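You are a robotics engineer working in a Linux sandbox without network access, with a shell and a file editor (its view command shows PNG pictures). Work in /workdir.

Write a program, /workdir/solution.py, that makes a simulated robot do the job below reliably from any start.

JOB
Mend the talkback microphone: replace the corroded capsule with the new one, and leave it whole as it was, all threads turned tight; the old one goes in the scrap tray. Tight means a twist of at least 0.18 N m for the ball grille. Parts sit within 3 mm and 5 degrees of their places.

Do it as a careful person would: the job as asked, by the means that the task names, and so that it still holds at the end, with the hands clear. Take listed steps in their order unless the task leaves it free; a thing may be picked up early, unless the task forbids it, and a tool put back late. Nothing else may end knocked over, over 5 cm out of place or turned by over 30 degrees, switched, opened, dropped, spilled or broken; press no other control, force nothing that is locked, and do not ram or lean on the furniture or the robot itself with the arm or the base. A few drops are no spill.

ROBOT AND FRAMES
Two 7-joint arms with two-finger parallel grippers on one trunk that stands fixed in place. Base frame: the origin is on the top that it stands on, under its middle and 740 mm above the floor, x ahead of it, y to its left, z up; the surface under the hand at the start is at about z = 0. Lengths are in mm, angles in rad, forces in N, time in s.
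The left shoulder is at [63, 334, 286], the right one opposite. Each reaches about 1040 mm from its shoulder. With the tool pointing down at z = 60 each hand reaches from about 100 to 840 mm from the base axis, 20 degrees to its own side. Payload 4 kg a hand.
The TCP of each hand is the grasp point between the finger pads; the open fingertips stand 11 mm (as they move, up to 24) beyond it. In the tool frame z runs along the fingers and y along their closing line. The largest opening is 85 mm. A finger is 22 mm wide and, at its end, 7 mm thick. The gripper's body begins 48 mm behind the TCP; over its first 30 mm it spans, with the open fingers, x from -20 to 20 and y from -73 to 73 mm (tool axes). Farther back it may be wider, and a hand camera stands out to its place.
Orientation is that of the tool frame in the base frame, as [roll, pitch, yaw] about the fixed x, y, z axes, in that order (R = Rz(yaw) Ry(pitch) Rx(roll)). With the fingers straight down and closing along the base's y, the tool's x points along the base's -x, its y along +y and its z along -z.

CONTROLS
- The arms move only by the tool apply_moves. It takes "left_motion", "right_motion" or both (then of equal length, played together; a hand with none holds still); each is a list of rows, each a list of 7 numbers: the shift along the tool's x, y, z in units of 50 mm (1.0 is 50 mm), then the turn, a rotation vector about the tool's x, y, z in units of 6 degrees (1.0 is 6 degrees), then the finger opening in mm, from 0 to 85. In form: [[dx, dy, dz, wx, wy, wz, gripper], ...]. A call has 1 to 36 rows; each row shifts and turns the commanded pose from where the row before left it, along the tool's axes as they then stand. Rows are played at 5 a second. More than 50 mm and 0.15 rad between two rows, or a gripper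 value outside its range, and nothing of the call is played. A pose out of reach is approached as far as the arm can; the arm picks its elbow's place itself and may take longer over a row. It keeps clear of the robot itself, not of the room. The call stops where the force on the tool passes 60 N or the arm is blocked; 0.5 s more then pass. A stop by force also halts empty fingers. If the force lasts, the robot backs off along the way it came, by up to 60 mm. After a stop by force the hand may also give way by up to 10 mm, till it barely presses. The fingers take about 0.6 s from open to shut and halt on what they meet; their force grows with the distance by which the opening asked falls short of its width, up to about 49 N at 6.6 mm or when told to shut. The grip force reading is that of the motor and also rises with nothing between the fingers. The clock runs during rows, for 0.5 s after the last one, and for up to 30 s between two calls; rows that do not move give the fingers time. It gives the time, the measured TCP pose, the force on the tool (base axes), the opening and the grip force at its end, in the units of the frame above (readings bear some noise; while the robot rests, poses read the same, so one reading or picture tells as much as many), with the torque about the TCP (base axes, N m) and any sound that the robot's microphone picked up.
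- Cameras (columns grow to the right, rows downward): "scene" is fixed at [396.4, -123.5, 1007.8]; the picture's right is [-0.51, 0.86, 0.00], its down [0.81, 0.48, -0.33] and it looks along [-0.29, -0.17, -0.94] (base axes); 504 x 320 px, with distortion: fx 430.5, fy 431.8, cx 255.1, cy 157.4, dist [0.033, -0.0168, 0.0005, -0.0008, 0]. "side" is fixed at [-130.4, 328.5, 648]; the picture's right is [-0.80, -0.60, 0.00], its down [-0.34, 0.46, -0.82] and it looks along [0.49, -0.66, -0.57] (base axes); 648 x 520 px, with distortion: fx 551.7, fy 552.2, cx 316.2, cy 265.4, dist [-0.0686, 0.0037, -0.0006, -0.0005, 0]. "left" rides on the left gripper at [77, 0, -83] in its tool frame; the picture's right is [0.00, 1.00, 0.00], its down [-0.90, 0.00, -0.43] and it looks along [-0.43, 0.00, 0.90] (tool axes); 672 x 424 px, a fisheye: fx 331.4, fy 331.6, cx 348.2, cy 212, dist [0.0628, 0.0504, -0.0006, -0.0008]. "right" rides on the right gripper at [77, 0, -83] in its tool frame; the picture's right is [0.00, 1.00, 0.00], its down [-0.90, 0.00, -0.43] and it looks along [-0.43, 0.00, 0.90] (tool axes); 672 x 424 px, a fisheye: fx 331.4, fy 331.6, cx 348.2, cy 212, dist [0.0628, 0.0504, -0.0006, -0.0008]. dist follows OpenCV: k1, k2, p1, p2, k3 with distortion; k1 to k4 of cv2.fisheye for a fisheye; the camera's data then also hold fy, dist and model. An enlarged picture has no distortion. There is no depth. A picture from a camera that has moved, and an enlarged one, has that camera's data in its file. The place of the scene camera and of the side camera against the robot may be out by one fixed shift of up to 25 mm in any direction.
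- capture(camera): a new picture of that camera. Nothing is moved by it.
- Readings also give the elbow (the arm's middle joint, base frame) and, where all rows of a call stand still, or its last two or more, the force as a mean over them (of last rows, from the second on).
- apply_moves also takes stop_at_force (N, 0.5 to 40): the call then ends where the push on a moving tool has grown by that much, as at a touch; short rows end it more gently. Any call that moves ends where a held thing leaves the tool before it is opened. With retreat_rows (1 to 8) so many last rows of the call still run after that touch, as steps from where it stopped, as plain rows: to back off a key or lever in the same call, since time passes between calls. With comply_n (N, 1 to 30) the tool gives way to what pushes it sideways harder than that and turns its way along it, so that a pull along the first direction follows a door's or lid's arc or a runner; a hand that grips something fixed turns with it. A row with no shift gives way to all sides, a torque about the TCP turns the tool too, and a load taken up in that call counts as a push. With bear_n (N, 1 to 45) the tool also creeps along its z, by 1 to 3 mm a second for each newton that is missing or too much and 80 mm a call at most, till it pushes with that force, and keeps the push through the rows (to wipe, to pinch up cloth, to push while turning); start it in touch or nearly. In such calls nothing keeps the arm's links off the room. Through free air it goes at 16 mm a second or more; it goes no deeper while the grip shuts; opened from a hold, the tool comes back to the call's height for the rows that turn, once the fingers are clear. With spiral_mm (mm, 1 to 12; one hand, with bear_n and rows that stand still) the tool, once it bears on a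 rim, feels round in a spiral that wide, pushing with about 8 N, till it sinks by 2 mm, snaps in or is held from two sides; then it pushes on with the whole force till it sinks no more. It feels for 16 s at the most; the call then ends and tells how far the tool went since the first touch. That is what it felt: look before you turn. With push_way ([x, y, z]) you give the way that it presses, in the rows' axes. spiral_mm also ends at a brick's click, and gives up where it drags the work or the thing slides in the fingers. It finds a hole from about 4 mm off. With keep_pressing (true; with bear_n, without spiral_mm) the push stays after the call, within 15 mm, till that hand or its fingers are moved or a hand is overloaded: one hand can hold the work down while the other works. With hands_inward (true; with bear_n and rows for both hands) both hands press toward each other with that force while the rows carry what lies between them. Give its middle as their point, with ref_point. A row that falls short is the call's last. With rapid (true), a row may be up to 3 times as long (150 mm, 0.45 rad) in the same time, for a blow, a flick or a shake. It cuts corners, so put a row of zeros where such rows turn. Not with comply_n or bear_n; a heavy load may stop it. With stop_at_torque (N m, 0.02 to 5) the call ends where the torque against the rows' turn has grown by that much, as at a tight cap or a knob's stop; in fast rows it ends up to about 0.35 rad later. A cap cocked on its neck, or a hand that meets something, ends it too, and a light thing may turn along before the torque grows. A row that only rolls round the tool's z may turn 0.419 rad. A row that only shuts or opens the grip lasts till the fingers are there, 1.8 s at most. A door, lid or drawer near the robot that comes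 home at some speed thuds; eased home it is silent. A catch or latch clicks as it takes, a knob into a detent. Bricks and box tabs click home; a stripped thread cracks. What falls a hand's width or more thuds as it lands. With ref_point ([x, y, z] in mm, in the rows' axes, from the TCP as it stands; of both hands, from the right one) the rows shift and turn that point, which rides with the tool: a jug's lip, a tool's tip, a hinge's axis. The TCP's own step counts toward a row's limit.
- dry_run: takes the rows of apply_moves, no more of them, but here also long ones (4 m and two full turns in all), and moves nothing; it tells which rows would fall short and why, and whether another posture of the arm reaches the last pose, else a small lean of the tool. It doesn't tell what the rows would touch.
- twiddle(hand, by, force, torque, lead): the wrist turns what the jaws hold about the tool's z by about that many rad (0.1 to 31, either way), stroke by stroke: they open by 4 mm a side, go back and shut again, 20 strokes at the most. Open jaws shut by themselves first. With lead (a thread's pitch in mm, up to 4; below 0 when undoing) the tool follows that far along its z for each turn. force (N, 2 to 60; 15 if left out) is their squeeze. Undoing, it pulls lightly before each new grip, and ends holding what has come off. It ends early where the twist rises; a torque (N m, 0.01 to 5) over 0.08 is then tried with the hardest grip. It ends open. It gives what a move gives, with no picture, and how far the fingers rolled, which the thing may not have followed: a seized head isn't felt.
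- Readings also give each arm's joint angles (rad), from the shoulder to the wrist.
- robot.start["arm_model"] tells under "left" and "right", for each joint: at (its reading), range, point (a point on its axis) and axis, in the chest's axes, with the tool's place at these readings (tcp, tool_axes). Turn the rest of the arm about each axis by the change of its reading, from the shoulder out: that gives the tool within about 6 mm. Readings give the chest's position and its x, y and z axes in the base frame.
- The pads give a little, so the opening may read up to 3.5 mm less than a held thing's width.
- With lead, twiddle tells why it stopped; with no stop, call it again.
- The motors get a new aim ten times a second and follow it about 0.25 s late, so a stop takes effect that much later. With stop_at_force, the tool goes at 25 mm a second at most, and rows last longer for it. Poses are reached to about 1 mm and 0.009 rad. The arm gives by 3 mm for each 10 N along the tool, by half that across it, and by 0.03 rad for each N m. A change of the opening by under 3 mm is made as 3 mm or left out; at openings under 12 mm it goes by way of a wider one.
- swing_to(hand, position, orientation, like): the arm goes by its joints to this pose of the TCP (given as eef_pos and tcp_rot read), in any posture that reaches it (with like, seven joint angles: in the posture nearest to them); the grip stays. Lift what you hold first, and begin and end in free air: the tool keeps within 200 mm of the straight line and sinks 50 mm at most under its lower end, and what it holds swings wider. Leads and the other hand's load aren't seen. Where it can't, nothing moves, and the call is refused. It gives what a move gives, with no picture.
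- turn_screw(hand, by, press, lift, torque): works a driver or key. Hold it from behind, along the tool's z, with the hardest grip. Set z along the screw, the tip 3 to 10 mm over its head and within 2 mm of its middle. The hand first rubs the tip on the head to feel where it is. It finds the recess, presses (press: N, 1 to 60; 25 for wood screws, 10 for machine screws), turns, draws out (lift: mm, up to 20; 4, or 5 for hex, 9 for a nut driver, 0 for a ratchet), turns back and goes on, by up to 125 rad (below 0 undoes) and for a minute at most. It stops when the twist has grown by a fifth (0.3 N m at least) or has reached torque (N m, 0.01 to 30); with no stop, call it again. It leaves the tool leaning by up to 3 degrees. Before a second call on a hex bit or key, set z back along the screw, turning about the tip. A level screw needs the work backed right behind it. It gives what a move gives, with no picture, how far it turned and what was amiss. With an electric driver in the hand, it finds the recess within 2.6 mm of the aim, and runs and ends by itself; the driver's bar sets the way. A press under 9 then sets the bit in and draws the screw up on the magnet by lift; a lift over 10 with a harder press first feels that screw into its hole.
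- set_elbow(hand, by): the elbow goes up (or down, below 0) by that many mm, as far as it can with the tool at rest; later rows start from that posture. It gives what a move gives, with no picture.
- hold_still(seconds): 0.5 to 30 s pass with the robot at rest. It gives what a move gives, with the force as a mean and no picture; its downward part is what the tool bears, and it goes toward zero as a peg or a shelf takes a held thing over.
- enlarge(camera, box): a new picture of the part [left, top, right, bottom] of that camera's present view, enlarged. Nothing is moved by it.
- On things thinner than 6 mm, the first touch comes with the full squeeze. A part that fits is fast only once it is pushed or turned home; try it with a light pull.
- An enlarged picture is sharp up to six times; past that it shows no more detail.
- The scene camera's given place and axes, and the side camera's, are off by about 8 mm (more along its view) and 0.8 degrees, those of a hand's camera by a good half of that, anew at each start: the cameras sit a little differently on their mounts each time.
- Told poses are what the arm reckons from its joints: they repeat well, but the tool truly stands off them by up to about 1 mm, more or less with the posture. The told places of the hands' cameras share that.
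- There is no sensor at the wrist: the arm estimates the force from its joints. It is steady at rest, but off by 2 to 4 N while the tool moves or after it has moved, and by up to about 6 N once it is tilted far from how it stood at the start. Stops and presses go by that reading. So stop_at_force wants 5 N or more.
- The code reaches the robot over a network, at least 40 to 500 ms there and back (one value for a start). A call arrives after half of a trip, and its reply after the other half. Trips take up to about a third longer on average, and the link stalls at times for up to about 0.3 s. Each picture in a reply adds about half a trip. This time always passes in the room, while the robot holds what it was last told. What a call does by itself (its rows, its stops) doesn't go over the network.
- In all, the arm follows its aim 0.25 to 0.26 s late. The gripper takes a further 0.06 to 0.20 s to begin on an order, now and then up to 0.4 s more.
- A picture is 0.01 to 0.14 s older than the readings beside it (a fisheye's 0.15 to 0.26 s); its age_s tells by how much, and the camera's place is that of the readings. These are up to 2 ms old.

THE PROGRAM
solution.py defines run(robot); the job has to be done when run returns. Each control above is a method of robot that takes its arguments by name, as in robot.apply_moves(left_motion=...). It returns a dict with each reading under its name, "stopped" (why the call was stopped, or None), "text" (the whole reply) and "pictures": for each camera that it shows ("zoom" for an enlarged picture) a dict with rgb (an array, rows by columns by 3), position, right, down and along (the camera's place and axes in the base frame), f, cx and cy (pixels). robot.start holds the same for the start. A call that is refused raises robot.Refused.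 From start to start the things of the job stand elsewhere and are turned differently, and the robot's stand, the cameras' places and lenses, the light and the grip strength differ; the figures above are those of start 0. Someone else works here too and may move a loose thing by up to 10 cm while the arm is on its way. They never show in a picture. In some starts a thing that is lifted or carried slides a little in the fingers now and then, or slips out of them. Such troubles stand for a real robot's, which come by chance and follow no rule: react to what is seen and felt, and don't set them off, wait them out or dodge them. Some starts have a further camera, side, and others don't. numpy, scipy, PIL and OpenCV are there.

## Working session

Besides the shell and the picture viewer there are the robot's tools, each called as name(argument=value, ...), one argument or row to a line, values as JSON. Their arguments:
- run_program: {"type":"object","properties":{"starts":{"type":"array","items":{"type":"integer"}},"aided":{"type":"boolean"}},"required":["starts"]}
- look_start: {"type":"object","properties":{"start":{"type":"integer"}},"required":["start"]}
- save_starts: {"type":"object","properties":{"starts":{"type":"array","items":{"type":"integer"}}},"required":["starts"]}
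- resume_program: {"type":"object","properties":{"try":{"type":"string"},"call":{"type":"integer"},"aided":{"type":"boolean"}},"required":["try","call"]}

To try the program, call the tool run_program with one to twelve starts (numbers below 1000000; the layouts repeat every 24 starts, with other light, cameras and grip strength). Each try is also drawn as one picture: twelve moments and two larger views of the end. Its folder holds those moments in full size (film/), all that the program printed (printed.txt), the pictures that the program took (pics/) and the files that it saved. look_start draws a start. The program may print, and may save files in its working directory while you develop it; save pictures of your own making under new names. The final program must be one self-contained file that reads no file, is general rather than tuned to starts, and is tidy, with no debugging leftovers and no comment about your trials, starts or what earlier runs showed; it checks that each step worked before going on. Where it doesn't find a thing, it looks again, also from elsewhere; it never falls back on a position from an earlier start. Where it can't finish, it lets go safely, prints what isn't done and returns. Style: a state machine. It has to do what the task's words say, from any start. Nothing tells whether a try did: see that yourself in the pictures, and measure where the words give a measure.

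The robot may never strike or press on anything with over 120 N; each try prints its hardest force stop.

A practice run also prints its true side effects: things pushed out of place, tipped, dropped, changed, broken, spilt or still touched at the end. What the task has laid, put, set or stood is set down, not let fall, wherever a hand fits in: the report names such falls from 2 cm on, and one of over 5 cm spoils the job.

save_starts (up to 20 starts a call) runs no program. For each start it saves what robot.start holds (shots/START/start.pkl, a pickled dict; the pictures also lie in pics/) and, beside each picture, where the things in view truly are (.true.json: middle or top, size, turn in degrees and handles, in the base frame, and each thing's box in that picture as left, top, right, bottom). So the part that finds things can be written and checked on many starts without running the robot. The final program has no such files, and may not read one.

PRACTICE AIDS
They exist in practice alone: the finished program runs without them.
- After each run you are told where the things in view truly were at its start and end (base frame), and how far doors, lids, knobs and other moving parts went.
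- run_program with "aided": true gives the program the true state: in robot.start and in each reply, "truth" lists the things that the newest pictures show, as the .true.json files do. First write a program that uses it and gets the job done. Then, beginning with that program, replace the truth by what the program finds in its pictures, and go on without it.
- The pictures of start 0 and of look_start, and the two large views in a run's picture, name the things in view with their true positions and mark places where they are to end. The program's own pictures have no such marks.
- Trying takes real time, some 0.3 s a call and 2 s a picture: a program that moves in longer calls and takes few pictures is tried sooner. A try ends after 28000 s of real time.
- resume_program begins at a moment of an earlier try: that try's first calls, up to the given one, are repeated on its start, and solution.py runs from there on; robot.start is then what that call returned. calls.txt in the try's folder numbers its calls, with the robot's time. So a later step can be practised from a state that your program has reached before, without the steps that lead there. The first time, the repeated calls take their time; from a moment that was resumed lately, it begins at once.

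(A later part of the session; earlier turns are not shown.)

```bash
cd /workdir; cat src/12_view.py src/14_shapes.py src/25_things.py
```

```text
# ---------------------------------------------------------------- pictures and outlines

# A tint weighs the logarithms of red, green, blue and of how busy the picture is. It is scaled
# so that what it names stands out from the usual background by one or more.
TEAL, GREY = np.array([-2.0, 0, 2, 0]), np.array([-4.0, 0, 4, 0])
GOLD, RED = np.array([0.0, 5, -5, 0]), np.array([3.0, -3, 0, 0])
DARK, MESH = np.array([-1.0, -1, 0, 0]), np.array([0.0, 0, 0, 1])
RUST = np.array([-3.0, 0, 0, 0.2])


class View:
    """A picture and its camera, set right by the error of the mount (shift and turn)."""

    def __init__(self, picture, mount):
        self.picture = picture
        told = np.array([picture["right"], picture["down"], picture["along"]])
        self.eye = picture["position"] + mount[:3] @ told
        self.axes = Rotation.from_rotvec(mount[3:]).as_matrix() @ told
        colours = np.log(cv2.GaussianBlur(np.float32(picture["rgb"]), (0, 0), 0.8) + 12)
        slope = np.linalg.norm(np.dstack(np.gradient(colours, axis=(0, 1))), axis=2)
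        self.colours = np.dstack([colours, np.log(cv2.GaussianBlur(slope, (0, 0), 1.0) + 0.01)])

    def project(self, points):
        picture = self.picture
        x, y, z = np.moveaxis((points - self.eye) @ self.axes.T, -1, 0)
        if picture.get("model") == "fisheye":
            off = np.hypot(x, y) + 1e-9
            angle = np.minimum(np.arctan2(off, z), 1.4)
            scale = angle * np.polyval([*picture["dist"][::-1], 1], angle ** 2) / off
        else:
            scale = 1 / np.maximum(z, 1)
        return (picture["cx"] + picture["f"] * x * scale,
                picture["cy"] + picture.get("fy", picture["f"]) * y * scale)

    def sample(self, points):
        """The log colours that the points show; NaN outside the picture."""
        u, v = (np.float32(c).reshape(len(points), -1) for c in self.project(points))
        colours = cv2.remap(self.colours, u, v, cv2.INTER_LINEAR, borderValue=(np.nan,) * 4)
        return colours.reshape(*points.shape[:-1], 4)


def edge(points, tangents, inside, eye, tint):
    """A piece of outline: its points, their outward normals as seen from the eye, their tints."""
    normals = unit(np.cross(tangents, eye - points))
    normals *= np.sign(dot(normals, points - inside[:, None]))
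    return points, normals, np.broadcast_to(tint, (*points.shape[:2], 4))


def where_seen(parts, seen):
    """The pieces without a tint at the points that are hidden."""
    return [(points, normals, tints * seen(points)) for points, normals, tints in parts]


def arc(middle, first, second, radius, angles):
    cos, sin = np.cos(angles)[:, None], np.sin(angles)[:, None]
    first, second = first[:, None], second[:, None]
    return middle[:, None] + radius * (cos * first + sin * second), cos * second - sin * first


def ring(middle, normal, radius, eye, tint, count=72, aside=0.0):
    """A circle with the tint within it or, given a way aside, on that side of it."""
    first = unit(np.cross(normal + 0 * middle, [0.6, 0.8, 0.013]))
    circle = arc(middle, first, np.cross(normal, first), radius, np.arange(count) * math.tau / count)
    return [edge(*circle, middle + aside, eye, tint)]


def ball(middle, radius, eye, tint):
    line = eye - middle
    share = radius ** 2 / dot(line, line)
    return ring(middle + share * line, unit(line), (radius * np.sqrt(1 - share))[:, None], eye, tint)


def segment(start, end, inside, eye, tint, count):
    line = (end - start)[:, None]
    return edge(start[:, None] + np.linspace(0.1, 0.9, count)[:, None] * line, line, inside, eye, tint)


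def barrel(start, end, radius, eye, tint, count, whole=False):
    """A cylinder's two straight edges and two half rims: round its side, or round the whole."""
    middle, line = (start + end) / 2, end - start
    side = unit(np.cross(line, eye - middle))
    front = unit(np.cross(side, line))
    angles = np.linspace(0.3, math.pi - 0.3, count)
    parts = [segment(start + s * side, end + s * side, middle, eye, tint, count)
             for s in (-radius, radius)]
    for rim in (start, end):
        facing = dot(eye - rim, rim - middle) > 0
        bow = np.where(facing & whole, -front, front)
        parts.append(edge(*arc(rim, side, bow, radius, angles), middle + radius * bow, eye, tint))
    return parts


def trace(view, outline, guesses):
    return [np.concatenate(part, 1) for part in zip(*outline(guesses, view))]


def agreement(views, outline, guesses, reach):
    """For each guess, the share of its outline that the pictures bear out within reach."""
    scores = []
    for view in views:
        for batch in np.array_split(guesses, 1 + len(guesses) // 2000):
            points, normals, tints = trace(view, outline, batch)
            step = view.sample(points - reach * normals) - view.sample(points + reach * normals)
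            votes = np.nan_to_num(np.clip((step * tints).sum(-1), -1, 1))
            scores.append(votes.sum(1) / tints.any(-1).sum(1))
    return np.concatenate(scores).reshape(len(views), -1).mean(0)


def refine(views, outline, guess, reach, spread):
    """Draw the outline onto the nearest edges; spread is how far each value may be off."""
    best, spread = guess, np.broadcast_to(spread, guess.shape)
    for width in np.geomspace(reach, min(reach / 2, 0.8), 7):
        offsets, rows = np.linspace(-1.25, 1.25, 41) * width, []
        for view in views:
            points, normals, tints = trace(view, outline, np.vstack([best, best + np.diag(spread) / 1e3]))
            profile = view.sample(points[0, :, None] + offsets[:, None] * normals[0, :, None])
            sums = np.cumsum((profile * tints[0, :, None]).sum(-1), 1)
            step = np.nan_to_num(2 * sums[:, 4:-4] - sums[:, :-8] - sums[:, 8:]) / 4
            peak = np.maximum(step - 0.7 * step.max(1, keepdims=True), 0) ** 2 + 1e-12
            gaps = peak @ (offsets[4:-4] + offsets[21] / 2) / peak.sum(1)
            slopes = 1e3 * ((points[1:] - points[0]) * normals[0]).sum(-1)
            rows.append(np.vstack([gaps, np.clip(step.max(1), 0, 1) ** 2, slopes]))
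        gaps, trust, *slopes = np.hstack(rows)
        slopes, change = np.array(slopes), np.zeros(len(best))
        for scale in width / np.array([1, 2, 4, 6, 6]):
            weighted = slopes * trust / (scale ** 2 + (gaps - change @ slopes) ** 2)
            change = np.linalg.solve(weighted @ slopes.T + np.eye(len(best)),
                                     weighted @ gaps + (guess - best) / spread)
        best = best + change * spread
    return best


def peaks(views, outline, guesses, reach, count):
    """The best guesses that differ from each other, the best first."""
    scores, found = agreement(views, outline, guesses, reach), []
    for _ in range(count):
        found.append(guesses[np.argmax(scores)])
        scores[np.linalg.norm(guesses[:, :2] - found[-1][:2], axis=1) < 5 * reach] = -1
    return found


def fit(views, outline, guesses, reach, spread, count=1):
    """Refine the best guesses; give the best result and how well the pictures bear it out."""
    results = np.array([refine(views, outline, guess, 1.5 * reach, spread)
                        for guess in peaks(views, outline, guesses, reach, count)])
    scores = agreement(views, outline, results, reach / 2)
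    return results[np.argmax(scores)], scores.max()


# ---------------------------------------------------------------- the outlines of the things
# Each takes many guesses, one to a row, and the view in which they are to be drawn.

def base_outline(guess, view):
    """x, y of the microphone."""
    return ring(at_height(guess, BASE_H), UP, BASE_R, view.eye, TEAL)


def tray_outline(guess, view):
    """x, y, yaw."""
    middle, parts = at_height(guess, 0), []
    for quarter in range(4):
        out = heading(guess[:, 2] + quarter * math.pi / 2)
        wall = middle + out * (TRAY_SIZE[quarter % 2] / 2 - TRAY_WALL)
        hidden = dot(view.eye - wall, out) < 0
        top, half = hidden * TRAY_SIZE[2] * UP, np.cross(UP, out) * TRAY_SIZE[1 - quarter % 2] / 2
        parts.append(segment(wall + top - half, wall + top + half, middle + top, view.eye, RED, 8))
    return parts


def leaflet_outline(guess, view):
    """x, y of the middle of its lower edge, and the way in which it leans."""
    foot, back = at_height(guess, 0), heading(guess[:, 2])
    half = np.cross(UP, back) * LEAFLET_W / 2
    rise = (UP + back * math.tan(LEAFLET_LEAN)) * LEAFLET_H / 3
    lines = ((foot - half, foot + half, 24), (foot - half, foot - half + rise, 6),
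             (foot + half, foot + half + rise, 6))
    return [segment(start, end, foot + rise, view.eye, GREY, count) for start, end, count in lines]


def blob_outline(radius, tint):
    """x, y of anything roundish that rests on the bench."""
    return lambda guess, view: ball(at_height(guess, radius), radius, view.eye, tint)


def ball_outline(guess, view):
    """x, y, z of the middle of the grille's ball, whichever way up that is."""
    return ball(guess[:, :3], BALL_R, view.eye, MESH)


def grille_outline(guess, view):
    """x, y, z of the middle of its ball; yaw and tilt of its axis."""
    middle, axis, eye = guess[:, :3], heading(guess[:, 3], guess[:, 4]), view.eye

    def circle(depth, radius, tint, side):
        return ring(middle + depth * axis, axis, radius, eye, tint, 48, side * BALL_R * axis)

    def facing(points, depth=0.0):
        return dot(unit(eye - points), unit(points - (middle + depth * axis)[:, None]))

    def from_below(points):
        return dot(unit(eye - points), axis[:, None])

    def meshed(points):
        depth = dot(points - middle[:, None], axis[:, None])
        belt = (depth > BAND_FOOT) & (depth < COLLAR_TOP) & (from_below(points) > -0.5)
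        return (depth < BAND_TOP) | belt

    return (where_seen(ball_outline(guess, view), meshed)
            + where_seen(circle(BAND_TOP, BAND_R, MESH, -1), lambda p: facing(p) > 0)
            + where_seen(circle(BAND_FOOT, BAND_R, MESH, 1),
                         lambda p: (facing(p) > 0) & (from_below(p) > -0.5))
            + where_seen(circle(COLLAR_TOP, COLLAR_R, MESH, -9),
                         lambda p: (facing(p) > 0.3) & (facing(p, COLLAR_TOP) > 0.15))
            + where_seen(circle(COLLAR_FOOT, MOUTH_R, DARK, 0), lambda p: from_below(p) > 0.15))


def socket_outline(guess, view):
    """x, y, z of its mouth."""
    return ring(guess, UP, SOCKET_R, view.eye, DARK)


def capsule_outline(tint, face_tint, plain):
    """x, y, z of its middle; yaw and tilt of its axis. A plain one has the tint all over."""
    def outline(guess, view):
        axis, eye = heading(guess[:, 3], guess[:, 4]), view.eye
        face, shoulder, tip = (guess[:, :3] + (depth - CAPSULE_H / 2) * axis
                               for depth in (FACE_OVER_RIM, BODY_H, CAPSULE_H))

        def past_body(points):
            sight, out = eye - points, points - shoulder[:, None]
            rise = np.minimum(dot(sight, axis[:, None]), -1e-6)
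            crossing = out - sight * dot(out, axis[:, None]) / rise
            return dot(crossing, crossing) > (CAPSULE_R + 1) ** 2

        stub = barrel(shoulder, tip, STUB_R, eye, DARK, 6)
        return (barrel(face, shoulder, CAPSULE_R, eye, tint, 10, plain)
                + where_seen(stub[:2] + stub[3:], past_body)
                + where_seen(ring(face, axis, FACE_R, eye, face_tint, 24),
                             lambda points: dot(unit(points - eye), axis[:, None]) > 0.25))
    return outline


def face_outline(origin=np.zeros(3), axes=np.eye(3)):
    """x, y, z of the new capsule's face; yaw and tilt of its axis; all in the given frame."""
    def outline(guess, view):
        face, axis = origin + guess[:, :3] @ axes.T, heading(guess[:, 3], guess[:, 4]) @ axes.T
        return (ring(face, axis, FACE_R, view.eye, -GOLD)
                + ring(face + FACE_OVER_RIM * axis, axis, RIM_R, view.eye, -DARK))
    return outline


def mount_outline(guess, view):
    """x, y of the whole microphone; how far its ball seems aside; the camera mount's error."""
    eye = view.eye + guess[:, 4:7] @ view.axes
    back = view.axes.T @ Rotation.from_rotvec(-guess[:, 7:]).as_matrix() @ view.axes
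    parts = (ring(at_height(guess, BASE_H), UP, BASE_R, eye[0], TEAL)
             + ball(at_height(guess[:, :2] + guess[:, 2:4], BALL_Z), BALL_R, eye[0], MESH))
    return [(view.eye + (points - eye[:, None]) @ back, normals @ back, tints)
            for points, normals, tints in parts]


# ---------------------------------------------------------------- the loose parts and the bench

class Part:
    """A part that gets carried. Its axis runs from the top (dome, face) to the foot."""

    def __init__(self, name):
        self.name = name
        self.pose = None  # x, y, z of its middle, yaw and tilt of its axis; None while unknown
        self.end_on = False  # whether the fingers are to close along its axis

    @property
    def middle(self):
        return self.pose[:3]

    @property
    def axis(self):
        return heading(*self.pose[3:])

    @property
    def standing(self):
        return abs(self.axis[2]) > 0.7

    @property
    def upright(self):
        return self.axis[2] < -0.9

    @property
    def width(self):
        return self.LENGTH if self.end_on else self.WIDTH

    @property
    def opening(self):
        return self.width + self.PLAY

    def put(self, middle, axis):
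        self.pose = np.append(middle, bearing(axis))

    def balls(self, middle, axis):
        return np.array([[*(middle + along * axis), radius] for along, radius in self.SHAPE])

    def nearby(self, span):
        """Guesses for the part as it lies, shifted by a little."""
        return grid(*square(self.pose, span, 1.5), *self.pose[2:, None])

    def measure(self, views, guesses, spread=None):
        """Take the pose that fits the views best, if it fits well enough."""
        pose, score = fit(views, self.outline, guesses, self.REACH, spread or self.SPREAD, 2)
        if score > 0.42:
            self.pose = pose
        return score > 0.42

    def grasps(self, pitches):
        """Tool poses that grip it, with the fingertips just clear of what it rests on."""
        yaws = math.atan2(*self.axis[1::-1]) + YAWS + self.end_on * math.pi / 2
        yaws = yaws if self.standing or self.ROUND else yaws[::12]
        yaw, pitch, roll = grid(yaws, np.radians(pitches), np.radians((0, -10, 10))).T
        rot = Rotation.from_euler("ZYX", np.column_stack([yaw, -pitch, roll])).as_matrix() @ DOWN
        reach = finger_reach(self.width)
        tips = grid((-11, 11), (-self.width / 2 - 9, self.width / 2 + 9), [reach])
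        lowest = self.middle[2] - self.rest(self.axis) + 1.5 - (tips @ rot[:, 2].T).min(0)
        point = self.middle + self.GRIP_OFF * (UP if self.standing else -self.axis) * (not self.end_on)
        back = np.maximum((point[2] - lowest) / rot[:, 2, 2], self.DEPTH)
        keep = back < reach - 4
        pos = point - back[:, None] * rot[:, :, 2]
        return pos[keep], rot[keep], (pitch ** 2 + 4 * np.abs(roll))[keep]


class Capsule(Part):
    WIDTH, LENGTH, PLAY, DEPTH, GRIP_OFF, SIZE = 22.5, CAPSULE_H, 17.0, 8.0, 6.0, 13.0
    SHAPE = ((-6, 12.5), (2, 12), (10, 6.5))
    REACH, SPREAD, ROUND = 2.0, (5, 5, 0.01, 0.2, 0.001), False

    def __init__(self, name, tint, face_tint, plain):
        super().__init__(name)
        self.outline = self.sketch = capsule_outline(tint, face_tint, plain)
        self.blob_tint = 0.3 * tint + 0.4 * MESH

    @staticmethod
    def rest(axis):
        """The height of its middle over what it rests on."""
        return CAPSULE_H / 2 if abs(axis[2]) > 0.7 else CAPSULE_R

    @staticmethod
    def guesses(xs, ys, floors):
        return np.concatenate([
            grid(xs, ys, floors + CAPSULE_R, YAWS, [0]),
            grid(xs, ys, floors + CAPSULE_H / 2, [0], [-math.pi / 2, math.pi / 2])])

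    def discover(self, views, near, span, floors):
        return self.measure(views, self.guesses(*square(near, span, 2), floors))


class Grille(Part):
    WIDTH, PLAY, DEPTH, GRIP_OFF, SIZE = 52.0, 23.0, 6.0, 0.0, 26.0
    SHAPE = ((0, 27), (9, 20))
    REACH, SPREAD, ROUND = 3.0, (5, 5, 0.01, 0.001, 0.001), True
    outline, sketch = staticmethod(grille_outline), staticmethod(ball_outline)
    blob_tint = 0.5 * GREY + 0.4 * MESH

    @staticmethod
    def rest(axis):
        return COLLAR_FOOT if axis[2] < -0.7 else BAND_R

    @staticmethod
    def guesses(xs, ys, floors):
        return grid(xs, ys, floors + COLLAR_FOOT, [0], [-math.pi / 2])

    def discover(self, views, near, span, floors):
        """Find the ball first, and then which way up it is."""
        near, _ = fit(views, ball_outline, self.guesses(*square(near, span, 2), floors),
                      self.REACH, self.SPREAD, 2)
        yaw, rise = grid(YAWS, np.radians(np.arange(-30, 90, 15))).T
        axes = np.vstack([-UP, heading(yaw) * np.cos(rise)[:, None] + np.outer(np.sin(rise), UP)])
        guesses = np.concatenate([
            grid(*square(near, 9, 3), floors + self.rest(axis), *bearing(axis)[:, None])
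            for axis in axes])
        if not self.measure(views, guesses, (5, 5, 0.01, 0.1, 0.1)):
            return False
        if self.upright:
            self.put(self.middle, -UP)
        return True

    def grasps(self, pitches):
        """A fallen grille is best gripped so that setting it down turns it a quarter upright."""
        pos, rot, cost = super().grasps(pitches)
        _, across, along = (self.axis @ rot).T
        quarters = np.round(np.arccos(np.clip(along, -1, 1)) / (math.pi / 2) + 0.03)
        return pos, rot, cost + 6 * quarters + 40 * np.minimum(np.abs(across), 0.4) + 5 * (1 - along)


@dataclass
class Hold:
    """A part in the fingers: its middle and axis in the tool frame."""
    part: Part
    middle: np.ndarray
    axis: np.ndarray

    @classmethod
    def of(cls, part, pos, rot):
        """The hold that a grip at this pose gives; the fingers centre the part between them."""
        axis = part.axis @ rot * ([0, 1, 0] if part.end_on else [1, 0, 1]) + [0, 0, 1e-9]
        return cls(part, (part.middle - pos) @ rot * [1, 0, 1], unit(axis))

    def orientation(self, upright=False):
        """The tool's orientation with the part upright, or else resting as it best can."""
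        pitch = math.atan2(self.axis[0], self.axis[2])
        if not upright:
            pitch -= round(pitch / (math.pi / 2)) * math.pi / 2
        return DOWN @ turn(np.eye(3)[1], -pitch)


class Bench:
    """What is known of the things on the bench."""

    def __init__(self):
        self.mic = self.tray = self.leaflet = None
        self.grille = Grille("ball grille")
        self.old = Capsule("corroded capsule", RUST, -2 * RED, plain=True)
        self.new = Capsule("new capsule", GOLD, -GOLD, plain=False)
        self.mic_top = self.grille.balls(BALL_Z * UP, -UP)
        self.views = []

    @staticmethod
    def area(step):
        return np.arange(-100, 520, step), np.arange(-900, 900, step)

    def search(self, outline, guesses, reach, spread):
        """The best fit in any one of the wide views, if it is good enough."""
        place, score = max((fit([view], outline, guesses, reach, spread, 3) for view in self.views),
                           key=lambda result: result[1])
        return place if score > 0.55 else None

    def find_mic(self):
        place = self.search(base_outline, grid(*self.area(8)), 6, 10)
        require(place is not None, "the microphone is not in sight")
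        self.mic = at_height(place, 0)

    def find_leaflet(self):
        guesses = grid(*self.area(12), np.radians(np.arange(-40, 41, 4)))
        self.leaflet = self.search(leaflet_outline, guesses, 9, [10, 20, 0.1])
        require(self.leaflet is not None, "the leaflet is not in sight")

    def update(self, views):
        """Take in new wide views, and where they show the tray."""
        self.views = views
        tray = self.search(tray_outline, grid(*self.area(12), YAWS[:12]), 9, [10, 10, 0.3])
        self.tray = self.tray if tray is None else tray
        require(self.tray is not None, "the scrap tray is not in sight")

    def in_tray(self, point):
        return block(self.tray, self.tray[2], TRAY_SIZE)(at_height(point, -50)) < -3

    def floors(self, point):
        """The heights at which a thing may rest here."""
        if apart(point, self.mic) < BOSS_R:
            return np.array([BOSS_Z])
        return np.array([TRAY_FLOOR] if self.in_tray(point) else [0.0, CLUTTER_H])

    def sightings(self, part):
        """Where the wide views may show the part, the likeliest place first."""
        found, blob = [], blob_outline(part.SIZE, part.blob_tint)
        places = grid(*self.area(4))
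        places = places[leaflet_and_beyond(self.leaflet)(at_height(places, part.SIZE)) > 0]
        for view in self.views:
            for near in peaks([view], blob, places, 7, 20):
                guesses = part.guesses(*square(near, 12, 3), self.floors(near)[:1])
                scores = agreement([view], part.sketch, guesses, 2.5)
                found.append((scores.max(), guesses[scores.argmax(), :3]))
        return [place for _, place in sorted(found, key=lambda sighting: -sighting[0])]

    def clutter(self, known):
        """Whatever no view shows as bare wood, apart from the known things, as a low obstacle."""
        cell = 2.0
        xs, ys = self.area(cell)
        cells = at_height(grid(xs, ys), CLUTTER_H / 2).reshape(len(xs), len(ys), 3)
        unknown = np.min([thing(cells) for thing in known], axis=0) > 5
        bare = ~unknown
        for view in self.views:
            shades = view.sample(cells)[..., :3] @ [[1, 0, 0], [-1, 1, 1], [0, -1, 0]]
            usual = np.nanmedian(shades[unknown & (apart(cells, view.eye) < 300)], axis=0)
            bare |= (np.abs(shades - usual) < [0.14, 0.22, 1.2]).all(-1)
        bare = cv2.morphologyEx(np.uint8(bare), cv2.MORPH_CLOSE, np.ones((3, 3)))
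        bare = cv2.morphologyEx(bare, cv2.MORPH_OPEN, np.ones((7, 7)))
        outside, inside = (cv2.distanceTransform(mask, cv2.DIST_L2, 5) for mask in (bare, 1 - bare))
        gaps = cell * (outside - inside)

        def distance(p):
            where = [(p[..., 0] - xs[0]) / cell, (p[..., 1] - ys[0]) / cell]
            return np.maximum(map_coordinates(gaps, where, order=1), p[..., 2] - CLUTTER_H)
        return distance

    def obstacles(self, target=None):
        """All that a hand has to keep clear of, but for the part or the "mic" that it goes for."""
        things = [leaflet_and_beyond(self.leaflet), pillar(self.mic, BASE_R + 2, BASE_H + 3),
                  pillar(self.mic, 21, BOSS_Z - 8)]
        if target != "mic":
            things += [pillar(self.mic, BOSS_R, BOSS_Z),
                       beads(self.mic_top + [*self.mic, 0])] if len(self.mic_top) else []
        known = [*things, block(self.tray, self.tray[2], TRAY_SIZE)]
        for part in (self.grille, self.old, self.new):
            if part.pose is not None and part.middle[2] < BOSS_Z:
                balls = part.balls(part.middle, part.axis) + [0, 0, 0, 3]
                known.append(beads(np.column_stack([at_height(balls, CLUTTER_H / 2), balls[:, 3]])))
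                things += [] if part is target else [beads(balls)]
        tray = block(self.tray, self.tray[2], TRAY_SIZE, hollow=True)
        return [*things, tray, self.clutter(known)]

    def free_spots(self, columns):
        """Bare places on which to set a part down, and how poor a choice each is."""
        spots = at_height(grid(*self.area(20)), 0)
        spots = spots[(spots[:, 0] > 80) & (apart(spots, self.mic) < 420) & ~self.in_tray(spots)]
        room = np.min([thing(spots + z * UP) for thing in self.obstacles() for z in (-90, 12)], 0)
        cramped = np.min([thing(spots + 100 * UP) for thing in [*columns, *TRUNK]], axis=0)
        cost = (150 / np.clip(room, 1, 80) + 300 / np.clip(cramped, 1, 150)
                + apart(spots, self.mic) / 200)
        chosen = []
        for _ in range(20):
            chosen.append(np.argmin(cost + 99 * (apart(spots[:, None], spots[chosen]) < 25).any(1)))
        return spots[chosen], cost[chosen]
```

```bash
cd /workdir; cat src/20_kin.py; cat dev/spy.py; cat dev/mk.sh; cat dev/data.py
```

```text
# ---------------------------------------------------------------- arms and the space round them


def finger_reach(opening):
    """How far the fingertips stand beyond the TCP at this opening."""
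    return math.sqrt(57.5 ** 2 - (opening / 2 - 5.7) ** 2) - 33.0


def hand_balls(opening):
    """The hand, as balls (x, y, z, radius) in the tool frame."""
    y, tip = opening / 2, finger_reach(opening)
    finger = [(8, y + 3.5, tip - 3.5, 4), (0, y + 3.5, tip - 3.5, 4), (7, y + 5, tip - 12, 6),
              (5, y + 7, tip - 23, 8), (5, y + 9, tip - 35, 10), (8, y + 19, tip - 50, 13),
              (8, (y + 72) / 2, tip / 2 - 60, 13), (8, 54, -74, 13), (0, 24, -68, 21)]
    balls = {(sx * x, sy * y, z, r) for x, y, z, r in finger for sx in (-1, 1) for sy in (-1, 1)}
    rest = [(0, 0, -95, 40), (0, 0, -130, 42), (0, 0, -170, 47), (0, 0, -215, 47), (0, 0, -260, 50),
            (55, 0, -98, 16), (84, 0, -97, 27), (58, 24, -160, 28), (58, -24, -160, 28)]
    return np.array(sorted(balls) + rest, float)


def spun(balls):
    """The balls that cover a hand at any roll."""
    return np.concatenate([np.column_stack([balls[:, :3] @ rot, balls[:, 3]])
                           for rot in turn(UP, YAWS[::3])])


class Kinematics:
    """Forward and inverse kinematics of one arm, for many postures at once."""

    def __init__(self, model, chest):
        axes, points = unit(np.array(model["axis"], float)), np.array(model["point"]) + chest
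        rot, shift = np.eye(3), np.zeros(3)
        self.axes, self.points = np.zeros((7, 3)), np.zeros((7, 3))
        for i in range(7):
            self.axes[i], self.points[i] = rot @ axes[i], rot @ points[i] + shift
            back = turn(axes[i], -model["at"][i])
            shift, rot = shift + rot @ (points[i] - back @ points[i]), rot @ back
        self.tcp = rot @ (np.array(model["tcp"]) + chest) + shift
        self.tool = Rotation.from_matrix(rot @ np.array(model["tool_axes"]).T).as_matrix()
        self.low, self.high = np.array(model["range"], float).T
        self.shoulder = at_height(self.points[0], self.points[1, 2])
        self.column = pillar(self.shoulder, 52, self.shoulder[2] + 50)
        self.upper, self.fore, self.hand = np.diff([*self.points[1::2, 2], self.tcp[2]])

    def forward(self, q):
        """Joint points, joint axes, TCP and tool axes for postures q (n by 7)."""
        rot, shift = np.broadcast_to(np.eye(3), (len(q), 3, 3)), np.zeros((len(q), 3))
        points, axes = [], []
        for i in range(7):
            points.append(rot @ self.points[i] + shift)
            axes.append(rot @ self.axes[i])
            rot = rot @ turn(self.axes[i], q[:, i])
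            shift = points[-1] - rot @ self.points[i]
        return np.stack(points, 1), np.stack(axes, 1), rot @ self.tcp + shift, rot @ self.tool

    def follow(self, q, pos, rot, steps=5):
        """The postures nearest to q that reach the poses, and whether they do."""
        for step in range(steps + 1):
            points, axes, tcp, tool = self.forward(q)
            twist = Rotation.from_matrix(rot @ tool.transpose(0, 2, 1)).as_rotvec()
            error = np.concatenate([(pos - tcp) / 300, twist], 1)
            if step == steps:
                return q, np.abs(error).max(1) < 3e-3
            jac = np.concatenate([np.cross(axes, tcp[:, None] - points) / 300, axes], 2)
            gram = jac.transpose(0, 2, 1) @ jac + 1e-3 * np.eye(6)
            q = q + np.clip((jac @ np.linalg.solve(gram, error[..., None]))[..., 0], -0.4, 0.4)

    def postures(self, pos, rot):
        """Postures for many poses: the index of the pose, the posture, the elbow's swivel."""
        swivels = np.radians(np.arange(-100, 101, 20))
        line = pos - self.hand * rot[:, :, 2] - self.shoulder
        span = np.linalg.norm(line, axis=1)
        bend = (span ** 2 - self.upper ** 2 - self.fore ** 2) / (2 * self.upper * self.fore)
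        index = np.repeat(np.flatnonzero(np.abs(bend) < 0.99), len(swivels))
        swivel = np.resize(swivels, len(index))
        line, span, bend = line[index], span[index, None], np.arccos(bend[index])
        along = line / span
        side = unit(np.cross(UP, along) + [1e-9, 0, 0])
        out = np.cos(swivel)[:, None] * np.cross(along, side) + np.sin(swivel)[:, None] * side
        run = (self.upper ** 2 - self.fore ** 2 + span ** 2) / (2 * span)
        upper = unit(run * along + np.sqrt(self.upper ** 2 - run ** 2) * out)
        hinge = unit(np.cross(upper, line))
        elbow = np.stack([np.cross(hinge, upper), hinge, upper], 2)
        wrist = (elbow @ turn(np.eye(3)[1], bend)).transpose(0, 2, 1) @ rot[index] @ self.tool.T

        def euler(m, sign):
            return np.stack([np.arctan2(sign * m[:, 1, 2], sign * m[:, 0, 2]),
                             sign * np.arccos(np.clip(m[:, 2, 2], -1, 1)),
                             np.arctan2(sign * m[:, 2, 1], -sign * m[:, 2, 0])], 1)

        q = np.concatenate([np.column_stack([euler(elbow, a), bend, euler(wrist, b)])
                            for a in (1, -1) for b in (1, -1)]) * np.sign(self.axes.sum(1))
        keep = self.slack(q) > 0.05
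        return np.tile(index, 4)[keep], q[keep], np.tile(swivel, 4)[keep]

    def slack(self, q):
        """The least distance of any joint from the end of its range."""
        return np.minimum(q - self.low, self.high - q).min(-1)

    def balls(self, q, hand):
        """Middles (n by k by 3) and radii of the balls that cover the arm and the hand."""
        points, _, tcp, tool = self.forward(q)
        shoulder, elbow, wrist = points[:, 1], points[:, 3], points[:, 5]
        links = [shoulder + (elbow - shoulder) * t for t in (0.25, 0.45, 0.65, 0.83, 1.0)]
        links += [elbow + (wrist - elbow) * t for t in (0.2, 0.4, 0.6, 0.8, 1.0)]
        radii = [60, 52, 52, 62, 72, 60, 48, 44, 52, 58]
        middles = np.concatenate([np.stack(links, 1), place_balls(hand, tcp, tool)], 1)
        return middles, np.concatenate([radii, hand[:, 3]])


def place_balls(hand, pos, rot):
    return pos[:, None] + hand[:, :3] @ rot.transpose(0, 2, 1)


def pillar(middle, radius, top):
    """An obstacle is a function from points to their distance from it. This one is upright."""
    def distance(p):
        side = np.hypot(p[..., 0] - middle[0], p[..., 1] - middle[1]) - radius
        return np.maximum(side, p[..., 2] - top)
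    return distance


def block(middle, yaw, size, hollow=False):
    def distance(p):
        local = np.abs((p - at_height(middle, 0)) @ turn(UP, yaw))
        side = (local[..., :2] - np.array(size[:2]) / 2).max(-1)
        return np.maximum(np.abs(side + 2) - 4 if hollow else side, p[..., 2] - size[2])
    return distance


def rod(start, end, radius):
    start, line = np.array(start, float), np.subtract(end, start)

    def distance(p):
        share = np.clip(((p - start) * line).sum(-1) / (line * line).sum(-1), 0, 1)
        return np.linalg.norm(p - start - share[..., None] * line, axis=-1) - radius
    return distance


def beads(balls):
    def distance(p):
        return (cdist(p.reshape(-1, 3), balls[:, :3]) - balls[:, 3]).min(-1).reshape(p.shape[:-1])
    return distance


def leaflet_and_beyond(place):
    """The leaning leaflet (x, y, yaw of its lower edge) and the workbench behind it."""
    def distance(p):
        x, y, z = np.moveaxis((p - at_height(place, 0)) @ turn(UP, place[2]), -1, 0)
        face = z * math.sin(LEAFLET_LEAN) - x * math.cos(LEAFLET_LEAN)
        sheet = np.maximum(np.maximum(face, np.abs(y) - LEAFLET_W / 2), z - LEAFLET_H)
        bench = np.maximum(LEAFLET_D - 25 - x, z - 190)
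        return np.minimum(np.minimum(sheet, bench), np.maximum(LEAFLET_D + 110 - x, z - 620))
    return distance


def bench_top(p):
    return p[..., 2]


def unexplored(p):
    """Where anything may stand before the bench has been looked at."""
    x, z = p[..., 0], p[..., 2]
    return np.min([z - 200, np.maximum(280 - x, z - 300), np.maximum(610 - x, z - 600)], axis=0)


TRUNK = [pillar((0, 0), 55, 100), block((-18, 0), 0, (195, 56, 130)),
         rod((-17, 0, 120), (-190, 0, 800), 30)]


def clearance(middles, radii, obstacles):
    """The least gap between each set of balls and the obstacles."""
    return np.min([(obstacle(middles) - radii).min(-1) for obstacle in obstacles], axis=0)


def find_path(start, goal, free, low, high, rng):
    """A short chain of postures between two, found by growing two trees toward each other."""
    def passable(a, b):
        return free(np.linspace(a, b, 3 + int(np.abs(a - b).max() / 0.03))).all()

    def grow(tree, target):
        """Extend the tree toward the target as far as the way is free."""
        near = min(tree, key=lambda chain: np.abs(chain[-1] - target).sum())
        steps = np.linspace(near[-1], target, 3 + int(np.abs(near[-1] - target).max() / 0.03))
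        count = np.argmin(np.append(free(steps), False))
        if count < len(steps):
            count -= 2
        if count > 2:
            tree.append(near + [steps[count - 1]])
        return tree[-1], count == len(steps)

    if passable(start, goal):
        return [start, goal]
    trees = [[[start]], [[goal]]]
    for attempt in range(300):
        mine, other = trees[attempt % 2], trees[1 - attempt % 2]
        middle = start + (goal - start) * rng.random()
        chain, _ = grow(mine, np.clip(middle + rng.normal(0, 0.3 + attempt / 200, 7), low, high))
        rest, joined = grow(other, chain[-1])
        if joined:
            path = (chain + rest[-2::-1])[::1 - 2 * (attempt % 2)]
            for _ in range(40):
                if len(path) > 2:
                    i, j = sorted(rng.choice(len(path) - 1, 2, replace=False))
                    a, b = (path[k] + (path[k + 1] - path[k]) * rng.random() for k in (i, j))
                    if passable(a, b):
                        path = path[:i + 1] + [a, b] + path[j + 1:]
            short = [start]
            while len(path) > 1:
                last = next((k for k in range(len(path) - 1, 1, -1)
                             if passable(path[0], path[k])), 1)
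                path = path[last:]
                short.append(path[0])
            return short
    return None


# ================================================================ development only: logging
import pickle, sys, time, traceback
np.set_printoptions(precision=2, suppress=True, linewidth=250)
CONFIG = dict(resume=None, faults=[], stop=None, hook=None)
#CONFIG#
LOG = open('log.txt', 'w'); SEEN = open('seen.pkl', 'wb'); SNAP = open('snaps.pkl', 'wb')
G = dict(t=0.0, n=0, state='', truth={}, job=None, pics=0, trail=[])


def say(*a):
    print(f"{G['t']:7.1f} #{G['n']}", *a, file=LOG, flush=True)


def pack(p):
    return dict(p, rgb=cv2.imencode('.png', p['rgb'])[1].tobytes())


def unpack(p):
    return dict(p, rgb=cv2.imdecode(np.frombuffer(p['rgb'], np.uint8), 1))


class Spy:
    def __init__(self, robot):
        self.real, self.start, self.Refused = robot, robot.start, robot.Refused
        self.note(robot.start)

    def note(self, r):
        for t in r.get('truth') or []:
            if 'centre' not in t or t['name'].endswith('plug'): continue
            old = G['truth'].get(t['name']); G['truth'][t['name']] = t
            if not old or np.abs(np.subtract(old['centre'], t['centre'])).max() > .9 or abs(old.get('tilt', 0) - t.get('tilt', 0)) > 1 or abs(old.get('yaw', 0) - t.get('yaw', 0)) > 1:
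                if any(k in t['name'] for k in ('capsule', 'grille', 'micro', 'tray')):
                    say('      truth', t['name'], t['centre'], t.get('yaw'), t.get('tilt'))

    def __getattr__(self, name):
        def call(**k):
            job = G['job']; G['n'] += 1
            if G['n'] > CONFIG.get('cap', 1000): raise Halt
            r = getattr(self.real, name)(**k); G['t'] = r.get('time_s', G['t'])
            hand = k.get('hand') or k.get('camera') or ('left' if 'left_motion' in k else 'right' if 'right_motion' in k else None)
            if name in ('apply_moves', 'swing_to'):
                rows = np.array(k.get(hand + '_motion', np.zeros((1, 7))))
                what = 'swing' if name == 'swing_to' else f"rows{len(rows)} {rows[:, :3].sum(0) * 50} {np.radians(rows[:, 5].sum() * 6):.2f} g{rows[-1, 6]:.0f}"
                say(' ', hand[0], what, '->', np.array(r[hand + '_eef_pos']), 'F', np.array(r.get(hand + '_mean force', r[hand + '_ft_force'])), 'Tz', r[hand + '_torque'][2], 'w', r[hand + '_gripper_width'],
                    *(['q', np.array(r[hand + '_joint angles']), 'like', np.abs(np.subtract(r[hand + '_joint angles'], k['like'])).max().round(2)] if name == 'swing_to' else ['q7', r[hand + '_joint angles'][6]]), r['stopped'] or '', r.get('heard') or '')
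            self.note(r)
            if name in ('capture', 'enlarge') and hand in HANDS:
                p = r['pictures'].get('zoom') or r['pictures'][hand]; arm = job.arms[HANDS.index(hand)]; G['pics'] += 1; p['id'] = G['pics']
                pickle.dump(dict(id=G['pics'], n=G['n'], state=G['state'], by=sys._getframe(3).f_code.co_name, kind=name, hand=hand, pic=pack(p), pos=arm.pos, rot=arm.rot, mount=arm.mount, truth=dict(G['truth'])), SEEN); SEEN.flush()
            return r
        return call


def logged_fit(views, outline, guesses, reach, spread, count=1, _fit=fit):
    t = time.process_time(); p, s = _fit(views, outline, guesses, reach, spread, count)
    say('    fit', sys._getframe(1).f_code.co_name, outline.__qualname__.split('.')[0], [v.picture.get('id') for v in views], p, f'score {s:.2f} cpu {time.process_time() - t:.1f}')
    return p, s


fit = logged_fit


def logged_go(self, ways, opening=None, alone=True, _go=Workplace.go):
    say('   go', sys._getframe(1).f_code.co_name, len(ways), [(w.arm.name[0], round(float(w.score), 1)) for w in ways[:3]])
    return _go(self, ways, opening, alone)


Workplace.go = logged_go
ARM_FIELDS = 'mount lean opening way_out parked calibrated sounds lens_pose'.split()


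def snapshot(job):
    b = job.bench; parts = [b.grille, b.old, b.new]
    return dict(n=G['n'], state=G['state'], readings={k: v for k, v in job.arm.readings.items() if k != 'pictures'}, arm=job.arm.name,
                arms=[{**{f: getattr(a, f) for f in ARM_FIELDS}, 'lens': pack(a.lens), 'hold': a.hold and (parts.index(a.hold.part), a.hold.middle, a.hold.axis)} for a in job.arms],
                bench={f: getattr(b, f) for f in ('mic', 'tray', 'leaflet', 'mic_top')}, poses=[p.pose for p in parts], views=[(pack(v.picture), v.eye, v.axes) for v in b.views],
                to_turn=job.to_turn, done=[s.name for s in job.done], failed=job.failed and job.failed.name, truth=G['truth'], pics=G['pics'])


def restore(robot, snap):
    robot.start = dict(snap['readings'], pictures={h: unpack(a['lens']) for h, a in zip(HANDS, snap['arms'])})
    job = Job(robot); b = job.bench; parts = [b.grille, b.old, b.new]
    for a, s in zip(job.arms, snap['arms']):
        for f in ARM_FIELDS: setattr(a, f, s[f])
        a.hold = s['hold'] and Hold(parts[s['hold'][0]], *s['hold'][1:])
    job.arm = job.arms[HANDS.index(snap['arm'])]; b.__dict__.update(snap['bench'])
    for p, pose in zip(parts, snap['poses']): p.pose = pose
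    for p, eye, axes in snap['views']:
        v = View(unpack(p), np.zeros(6)); v.eye, v.axes = eye, axes; b.views.append(v)
    job.to_turn = snap.get('to_turn', 0); job.done = {State[s] for s in snap['done']}; job.failed = snap['failed'] and State[snap['failed']]
    G.update(n=snap['n'], truth=snap['truth'], pics=snap['pics'], t=snap['readings']['time_s'])
    return job


class Halt(BaseException):
    pass


def wrap(state):
    method = getattr(Job, state.name.lower())

    def logged(self):
        if G.get('jump'): return State[G.pop('jump')]
        G['state'] = state.name; G['trail'].append(state.name.lower()); pickle.dump(snapshot(self), SNAP); SNAP.flush(); say('STATE', state.name, 'mic', self.bench.mic)
        if CONFIG['stop'] and CONFIG['stop'](self, state): raise Halt
        try:
            if CONFIG['hook']:
                out = CONFIG['hook'](self, state)
                if out: return out
            return method(self)
        except Trouble as e:
            say('TROUBLE', e); G['trail'][-1] += '!'; raise
    setattr(Job, state.name.lower(), logged)


for _state in State: wrap(_state)


def run(robot):
    robot = Spy(robot)
    if CONFIG['resume']:
        folder, n = CONFIG['resume']; f = open(f'/workdir/runs/{folder}/snaps.pkl', 'rb')
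        while (snap := pickle.load(f))['n'] != n: pass
        job = restore(robot, snap); G['jump'] = snap['state']
    else:
        job = Job(robot)
    G['job'] = job
    try:
        job.run()
    except Halt:
        pass
    except Exception:
        say(traceback.format_exc()); print(traceback.format_exc()[-600:])
    say('END'); print(' '.join(s for s in G['trail'] if s != 'inspect'))
#!/bin/bash
# dev build: mk.sh [config file]
cd /workdir; python - "$1" <<'P'
import sys,glob
src=''.join(open(f).read() for f in sorted(glob.glob('src/*.py')))
spy=open('dev/spy.py').read().replace('#CONFIG#',open(sys.argv[1]).read() if sys.argv[1] else '')
open('solution.py','w').write(src+spy); compile(src+spy,'s','exec')
P
import pickle,glob,sys,cv2,numpy as np
sys.path.insert(0,'/workdir'); from mont import mont
np.set_printoptions(precision=2,suppress=True,linewidth=200)
def runs(pat='runs/01[47]*'):
    for f in sorted(glob.glob('/workdir/'+pat+'/views.pkl')):
        yield f.split('/')[-2], pickle.load(open(f,'rb'))
def tagged(tags,pat='runs/01[47]*'):
    for n,V in runs(pat):
        for i,v in enumerate(V):
            if v['tag'] in tags: yield f"{n.split('start')[1]}:{i}",v
def bgr(v): return np.ascontiguousarray(v['pic']['rgb'][...,::-1])
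def lib(*parts):
    import types; m=types.ModuleType('S'); sys.modules['S']=m
    exec(compile(''.join(open(f).read() for p in parts for f in glob.glob(f'/workdir/src/{p}*')),'S','exec'),m.__dict__); return m
def draw(S,view,outline,p,col=(0,255,0),im=None):
    im=np.ascontiguousarray(view.picture['rgb'][...,::-1]) if im is None else im
    P=S.trace(view,outline,np.array(p,float)[None])[0][0]; u,w=view.project(P)
    for a,b in zip(u,w):
        if abs(a)<3000 and abs(b)<3000: cv2.circle(im,(int(a*16),int(b*16)),24,col,-1,cv2.LINE_AA,4)
    return im
def stream(f):
    f=open(f,'rb')
    while True:
        try: yield pickle.load(f)
        except EOFError: return
def unpack(p): return dict(p,rgb=cv2.imdecode(np.frombuffer(p['rgb'],np.uint8),1))
def seen(pat,test=lambda v:True):
    for f in sorted(glob.glob('/workdir/runs/'+pat+'/seen.pkl')):
        for v in stream(f):
            if test(v): v['run']=f.split('/')[-2]; v['pic']=unpack(v['pic']); yield v
```

```bash
cd /workdir; cat dev/mic.py; python dev/mic.py '021*'; awk '/STATE TIGHTEN/{p=1} p' runs/021_start69/log.txt | cut -c1-170 | awk '/STATE INSPECT/{exit} {print}' | tail -75
```

```text
import re,glob,sys
for f in sorted(glob.glob('/workdir/runs/'+sys.argv[1]+'/log.txt')):
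    state='';out={}
    for l in open(f):
        m=re.match(r'\s*([\d.]+) #(\d+) STATE (\w+)',l)
        if m: state=m[3][:5]+'#'+m[2]
        m=re.match(r'\s*([\d.]+) #(\d+)\s+truth talkback microphone (\[.*?\]) (\S+) (\S+)',l)
        if m: c=eval(m[3]); out[state]=f"{c[0]:.0f},{c[1]:.0f},{float(m[4])+90:.0f}"+(f" z{c[2]:.0f}" if c[2]!=68 else '')+(f" tilt{m[5]}" if m[5]!='0' else '')
    print(f.split('/')[-2][4:],' '.join(f'{k}:{v}' for k,v in out.items()))
start48 SURVE#0:255,-250,0 PULL#149:255,-249,0
start50 SURVE#0:255,250,0 UNSCR#74:248,249,19 PRESS#273:249,249,19 COVER#315:248,249,19 TIGHT#349:249,250,16
start52 SURVE#0:255,250,0 UNSCR#74:256,251,1 TIGHT#397:256,251,-14
start57 :255,250,0 UNSCR#74:256,253,6 TIGHT#480:256,254,6
start59 :255,250,0 TIGHT#357:255,250,-13
start62 :255,250,0 PULL#150:254,250,0
start69 :255,250,0 UNSCR#74:256,250,1 TIGHT#472:255,251,-61
start70 SURVE#0:255,250,0 UNSCR#146:255,250,19 TIGHT#422:256,250,19
start73 SURVE#0:255,250,0 UNSCR#74:253,252,5 PULL#149:253,251,5 COVER#551:252,251,6
start75 :255,150,0 TIGHT#409:256,151,-6
  845.7 #544       truth ball grille [257.0, 249.0, 158.0] 159.0 2
  846.7 #545   l rows2 [-0.02 -0.   -2.  ] 0.00 g0 -> [260.  250.3 169.4] F [7.6 2.  1.8] Tz -0.02 w 50.5 q7 2.295  
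  846.7 #545       truth new capsule [257.0, 249.0, 148.0] 92.0 3
  846.7 #545       truth ball grille [256.0, 249.0, 159.0] 159.0 3
  846.7 #545       truth talkback microphone [260.0, 250.0, 71.0] -131.0 3
  848.8 #546   l rows2 [0. 0. 0.] 0.00 g66 -> [261.1 250.9 168.5] F [ 0.75  1.9  -0.89] Tz -0.01 w 66.4 q7 2.279  
  848.8 #546       truth new capsule [263.0, 251.0, 146.0] 92.0 0
  848.8 #546       truth ball grille [263.0, 251.0, 156.0] 158.0 0
  848.8 #546       truth talkback microphone [263.0, 251.0, 68.0] -131.0 0
  854.3 #547   l rows16 [0. 0. 0.] -4.68 g66 -> [255.8 250.2 168.1] F [0.6 1.8 0.1] Tz 0.01 w 66.4 q7 -2.335  
  854.3 #547       truth ball grille [263.0, 251.0, 156.0] -179.0 0
  855.1 #548   l rows1 [-0.07  0.19 -1.3 ] 0.00 g66 -> [255.8 250.2 168.9] F [ 0.6  1.  -0.2] Tz -0.13 w 66.4 q7 -2.327  
  855.9 #549   l rows1 [-0.06  0.19 -0.5 ] 0.00 g66 -> [255.8 250.2 170.1] F [0.3 0.3 0.2] Tz -0.03 w 66.4 q7 -2.323  
  856.7 #550   l rows1 [-0.06  0.19  0.7 ] 0.00 g66 -> [256.7 250.8 169. ] F [ 0.1 -0.5  0.1] Tz -0.04 w 66.4 q7 -2.327  
  858.6 #551   l rows2 [0. 0. 0.] 0.00 g0 -> [261.1 251.2 170.8] F [5.47 4.93 2.17] Tz -0.02 w 51.6 q7 -2.337  
  858.6 #551       truth new capsule [262.0, 250.0, 146.0] 92.0 1
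  858.6 #551       truth ball grille [262.0, 250.0, 157.0] -178.0 1
  858.6 #551       truth talkback microphone [263.0, 250.0, 69.0] -131.0 1
  859.6 #552   l rows2 [ 0.01 -0.02  2.  ] 0.00 g0 -> [261.1 251.2 170.8] F [7.5 7.8 5.8] Tz 0.0 w 51.6 q7 -2.337  
  860.5 #553   l rows1 [0.   0.   0.02] 0.15 g0 -> [261.2 251.2 170.7] F [6.8 4.4 6.9] Tz 0.09 w 51.6 q7 -2.192  
  860.5 #553       truth ball grille [262.0, 250.0, 157.0] 174.0 1
  861.5 #554   l rows1 [0.   0.   0.02] 0.15 g0 -> [261.5 250.6 170.3] F [9.1 5.5 4.8] Tz 0.05 w 51.3 q7 -2.035  
  861.5 #554       truth ball grille [262.0, 250.0, 157.0] 168.0 1
  862.3 #555   l rows1 [0.   0.   0.02] 0.15 g0 -> [261.4 250.3 170.4] F [8.7 6.9 6.3] Tz 0.05 w 51.3 q7 -1.888  
  862.3 #555       truth ball grille [262.0, 250.0, 157.0] 159.0 1
  863.1 #556   l rows1 [0.   0.   0.02] 0.15 g0 -> [261.1 250.6 170.4] F [7.9 3.9 7.1] Tz -0.03 w 51.3 q7 -1.733  
  863.1 #556       truth ball grille [261.0, 250.0, 157.0] 151.0 1
  864.0 #557   l rows1 [0.   0.   0.02] 0.15 g0 -> [261.5 250.6 170.3] F [7.5 2.1 6.9] Tz 0.0 w 51.3 q7 -1.592  
  864.0 #557       truth ball grille [262.0, 250.0, 157.0] 143.0 1
  864.8 #558   l rows1 [0.   0.   0.02] 0.15 g0 -> [261.4 250.4 170.4] F [7.2 3.2 6.8] Tz 0.03 w 51.3 q7 -1.443  
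  864.8 #558       truth ball grille [261.0, 250.0, 157.0] 134.0 1
  865.6 #559   l rows1 [0.   0.   0.02] 0.15 g0 -> [261.3 250.2 170.4] F [8.4 2.1 6. ] Tz 0.11 w 51.3 q7 -1.295  
  865.6 #559       truth new capsule [261.0, 250.0, 146.0] 92.0 1
  865.6 #559       truth ball grille [261.0, 250.0, 157.0] 126.0 1
  865.6 #559       truth talkback microphone [262.0, 250.0, 69.0] -131.0 1
  866.4 #560   l rows1 [0.   0.   0.02] 0.15 g0 -> [261.8 249.8 170.5] F [9.1 1.9 6.2] Tz 0.12 w 51.3 q7 -1.157  
  866.4 #560       truth new capsule [262.0, 250.0, 146.0] 92.0 1
  866.4 #560       truth ball grille [261.0, 250.0, 157.0] 117.0 1
  866.4 #560       truth talkback microphone [263.0, 250.0, 69.0] -131.0 1
  867.2 #561   l rows1 [0.   0.   0.02] 0.15 g0 -> [262.4 249.4 170.2] F [8.2 0.6 5.8] Tz 0.06 w 51.3 q7 -1.005  
  867.2 #561       truth new capsule [262.0, 249.0, 146.0] 91.0 1
  867.2 #561       truth ball grille [262.0, 249.0, 157.0] 108.0 1
  867.2 #561       truth talkback microphone [263.0, 249.0, 69.0] -132.0 1
  868.0 #562   l rows1 [0.   0.   0.02] 0.15 g0 -> [262.5 249.2 170.1] F [9.5 0.6 4.7] Tz 0.04 w 50.8 q7 -0.855  
  868.0 #562       truth ball grille [262.0, 249.0, 157.0] 100.0 1
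  868.8 #563   l rows1 [0.   0.   0.02] 0.15 g0 -> [261.8 247.3 169.9] F [ 4.3 -3.9  6.5] Tz 0.22 w 50.8 q7 -0.714  
  868.8 #563       truth new capsule [261.0, 247.0, 146.0] 88.0 0
  868.8 #563       truth ball grille [261.0, 247.0, 156.0] 92.0 0
  868.8 #563       truth talkback microphone [262.0, 247.0, 68.0] -135.0 0
  869.6 #564   l rows1 [0.   0.   0.02] 0.15 g0 -> [257.4 246.7 169.4] F [-1.3 -6.9  7.1] Tz 0.16 w 50.8 q7 -0.555  
  869.6 #564       truth new capsule [257.0, 247.0, 146.0] 82.0 0
  869.6 #564       truth ball grille [257.0, 247.0, 156.0] 83.0 0
  869.6 #564       truth talkback microphone [257.0, 247.0, 68.0] -141.0 0
  870.4 #565   l rows1 [0.   0.   0.02] 0.15 g0 -> [256.3 247.4 169.3] F [-1.6 -5.7  8. ] Tz 0.24 w 50.8 q7 -0.398  
  870.4 #565       truth new capsule [255.0, 248.0, 146.0] 81.0 0
  870.4 #565       truth ball grille [256.0, 248.0, 156.0] 75.0 0
  870.4 #565       truth talkback microphone [255.0, 248.0, 68.0] -142.0 0
  871.2 #566   l rows1 [0.   0.   0.02] 0.15 g0 -> [255.8 247.7 169.3] F [-2.2 -6.6  5.6] Tz 0.24 w 50.8 q7 -0.232  
  871.2 #566       truth ball grille [255.0, 248.0, 156.0] 67.0 0
  872.0 #567   l rows1 [0.   0.   0.02] 0.15 g0 -> [255.3 249.1 168.7] F [-4.2 -1.8  7.4] Tz 0.3 w 50.8 q7 -0.098  
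  872.0 #567       truth new capsule [254.0, 250.0, 146.0] 76.0 0
  872.0 #567       truth ball grille [254.0, 250.0, 156.0] 60.0 0
  872.0 #567       truth talkback microphone [254.0, 250.0, 68.0] -147.0 0
  872.8 #568   l rows1 [0. 0. 0.] 0.03 g0 -> [255.5 249.5 168.6] F [-4.5 -2.9  6. ] Tz 0.58 w 50.8 q7 -0.068  
  873.6 #569   l rows1 [0. 0. 0.] 0.03 g0 -> [255.9 249.7 168.6] F [-0.8  0.3  7.9] Tz 0.61 w 50.8 q7 -0.051  
  873.6 #569       truth new capsule [255.0, 251.0, 146.0] 74.0 0
  873.6 #569       truth ball grille [255.0, 251.0, 156.0] 57.0 0
  873.6 #569       truth talkback microphone [255.0, 251.0, 68.0] -149.0 0
  874.5 #570   l rows1 [0. 0. 0.] 0.03 g0 -> [256.5 250.  168.3] F [-0.9  1.1  7.2] Tz 0.48 w 50.8 q7 -0.009  
  874.5 #570       truth new capsule [255.0, 251.0, 146.0] 72.0 0
  874.5 #570       truth talkback microphone [255.0, 251.0, 68.0] -151.0 0
  875.3 #571   l rows1 [0. 0. 0.] 0.03 g0 -> [256.7 250.  168.3] F [-0.5  0.1  3.5] Tz 0.41 w 50.8 q7 0.024  
  875.3 #571       truth ball grille [255.0, 251.0, 156.0] 54.0 0
  876.7 #572   l rows2 [0. 0. 0.] 0.00 g85 -> [256.5 250.  167.4] F [-0.66  0.63  1.29] Tz 0.03 w 85.3 q7 0.028  
  878.3 #573   l rows5 [ -1.05   0.14 -67.6 ] 0.00 g85 -> [256.1 250.2 235.3] F [0.4 1.  0.1] Tz -0.05 w 85.3 q7 0.251  
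```

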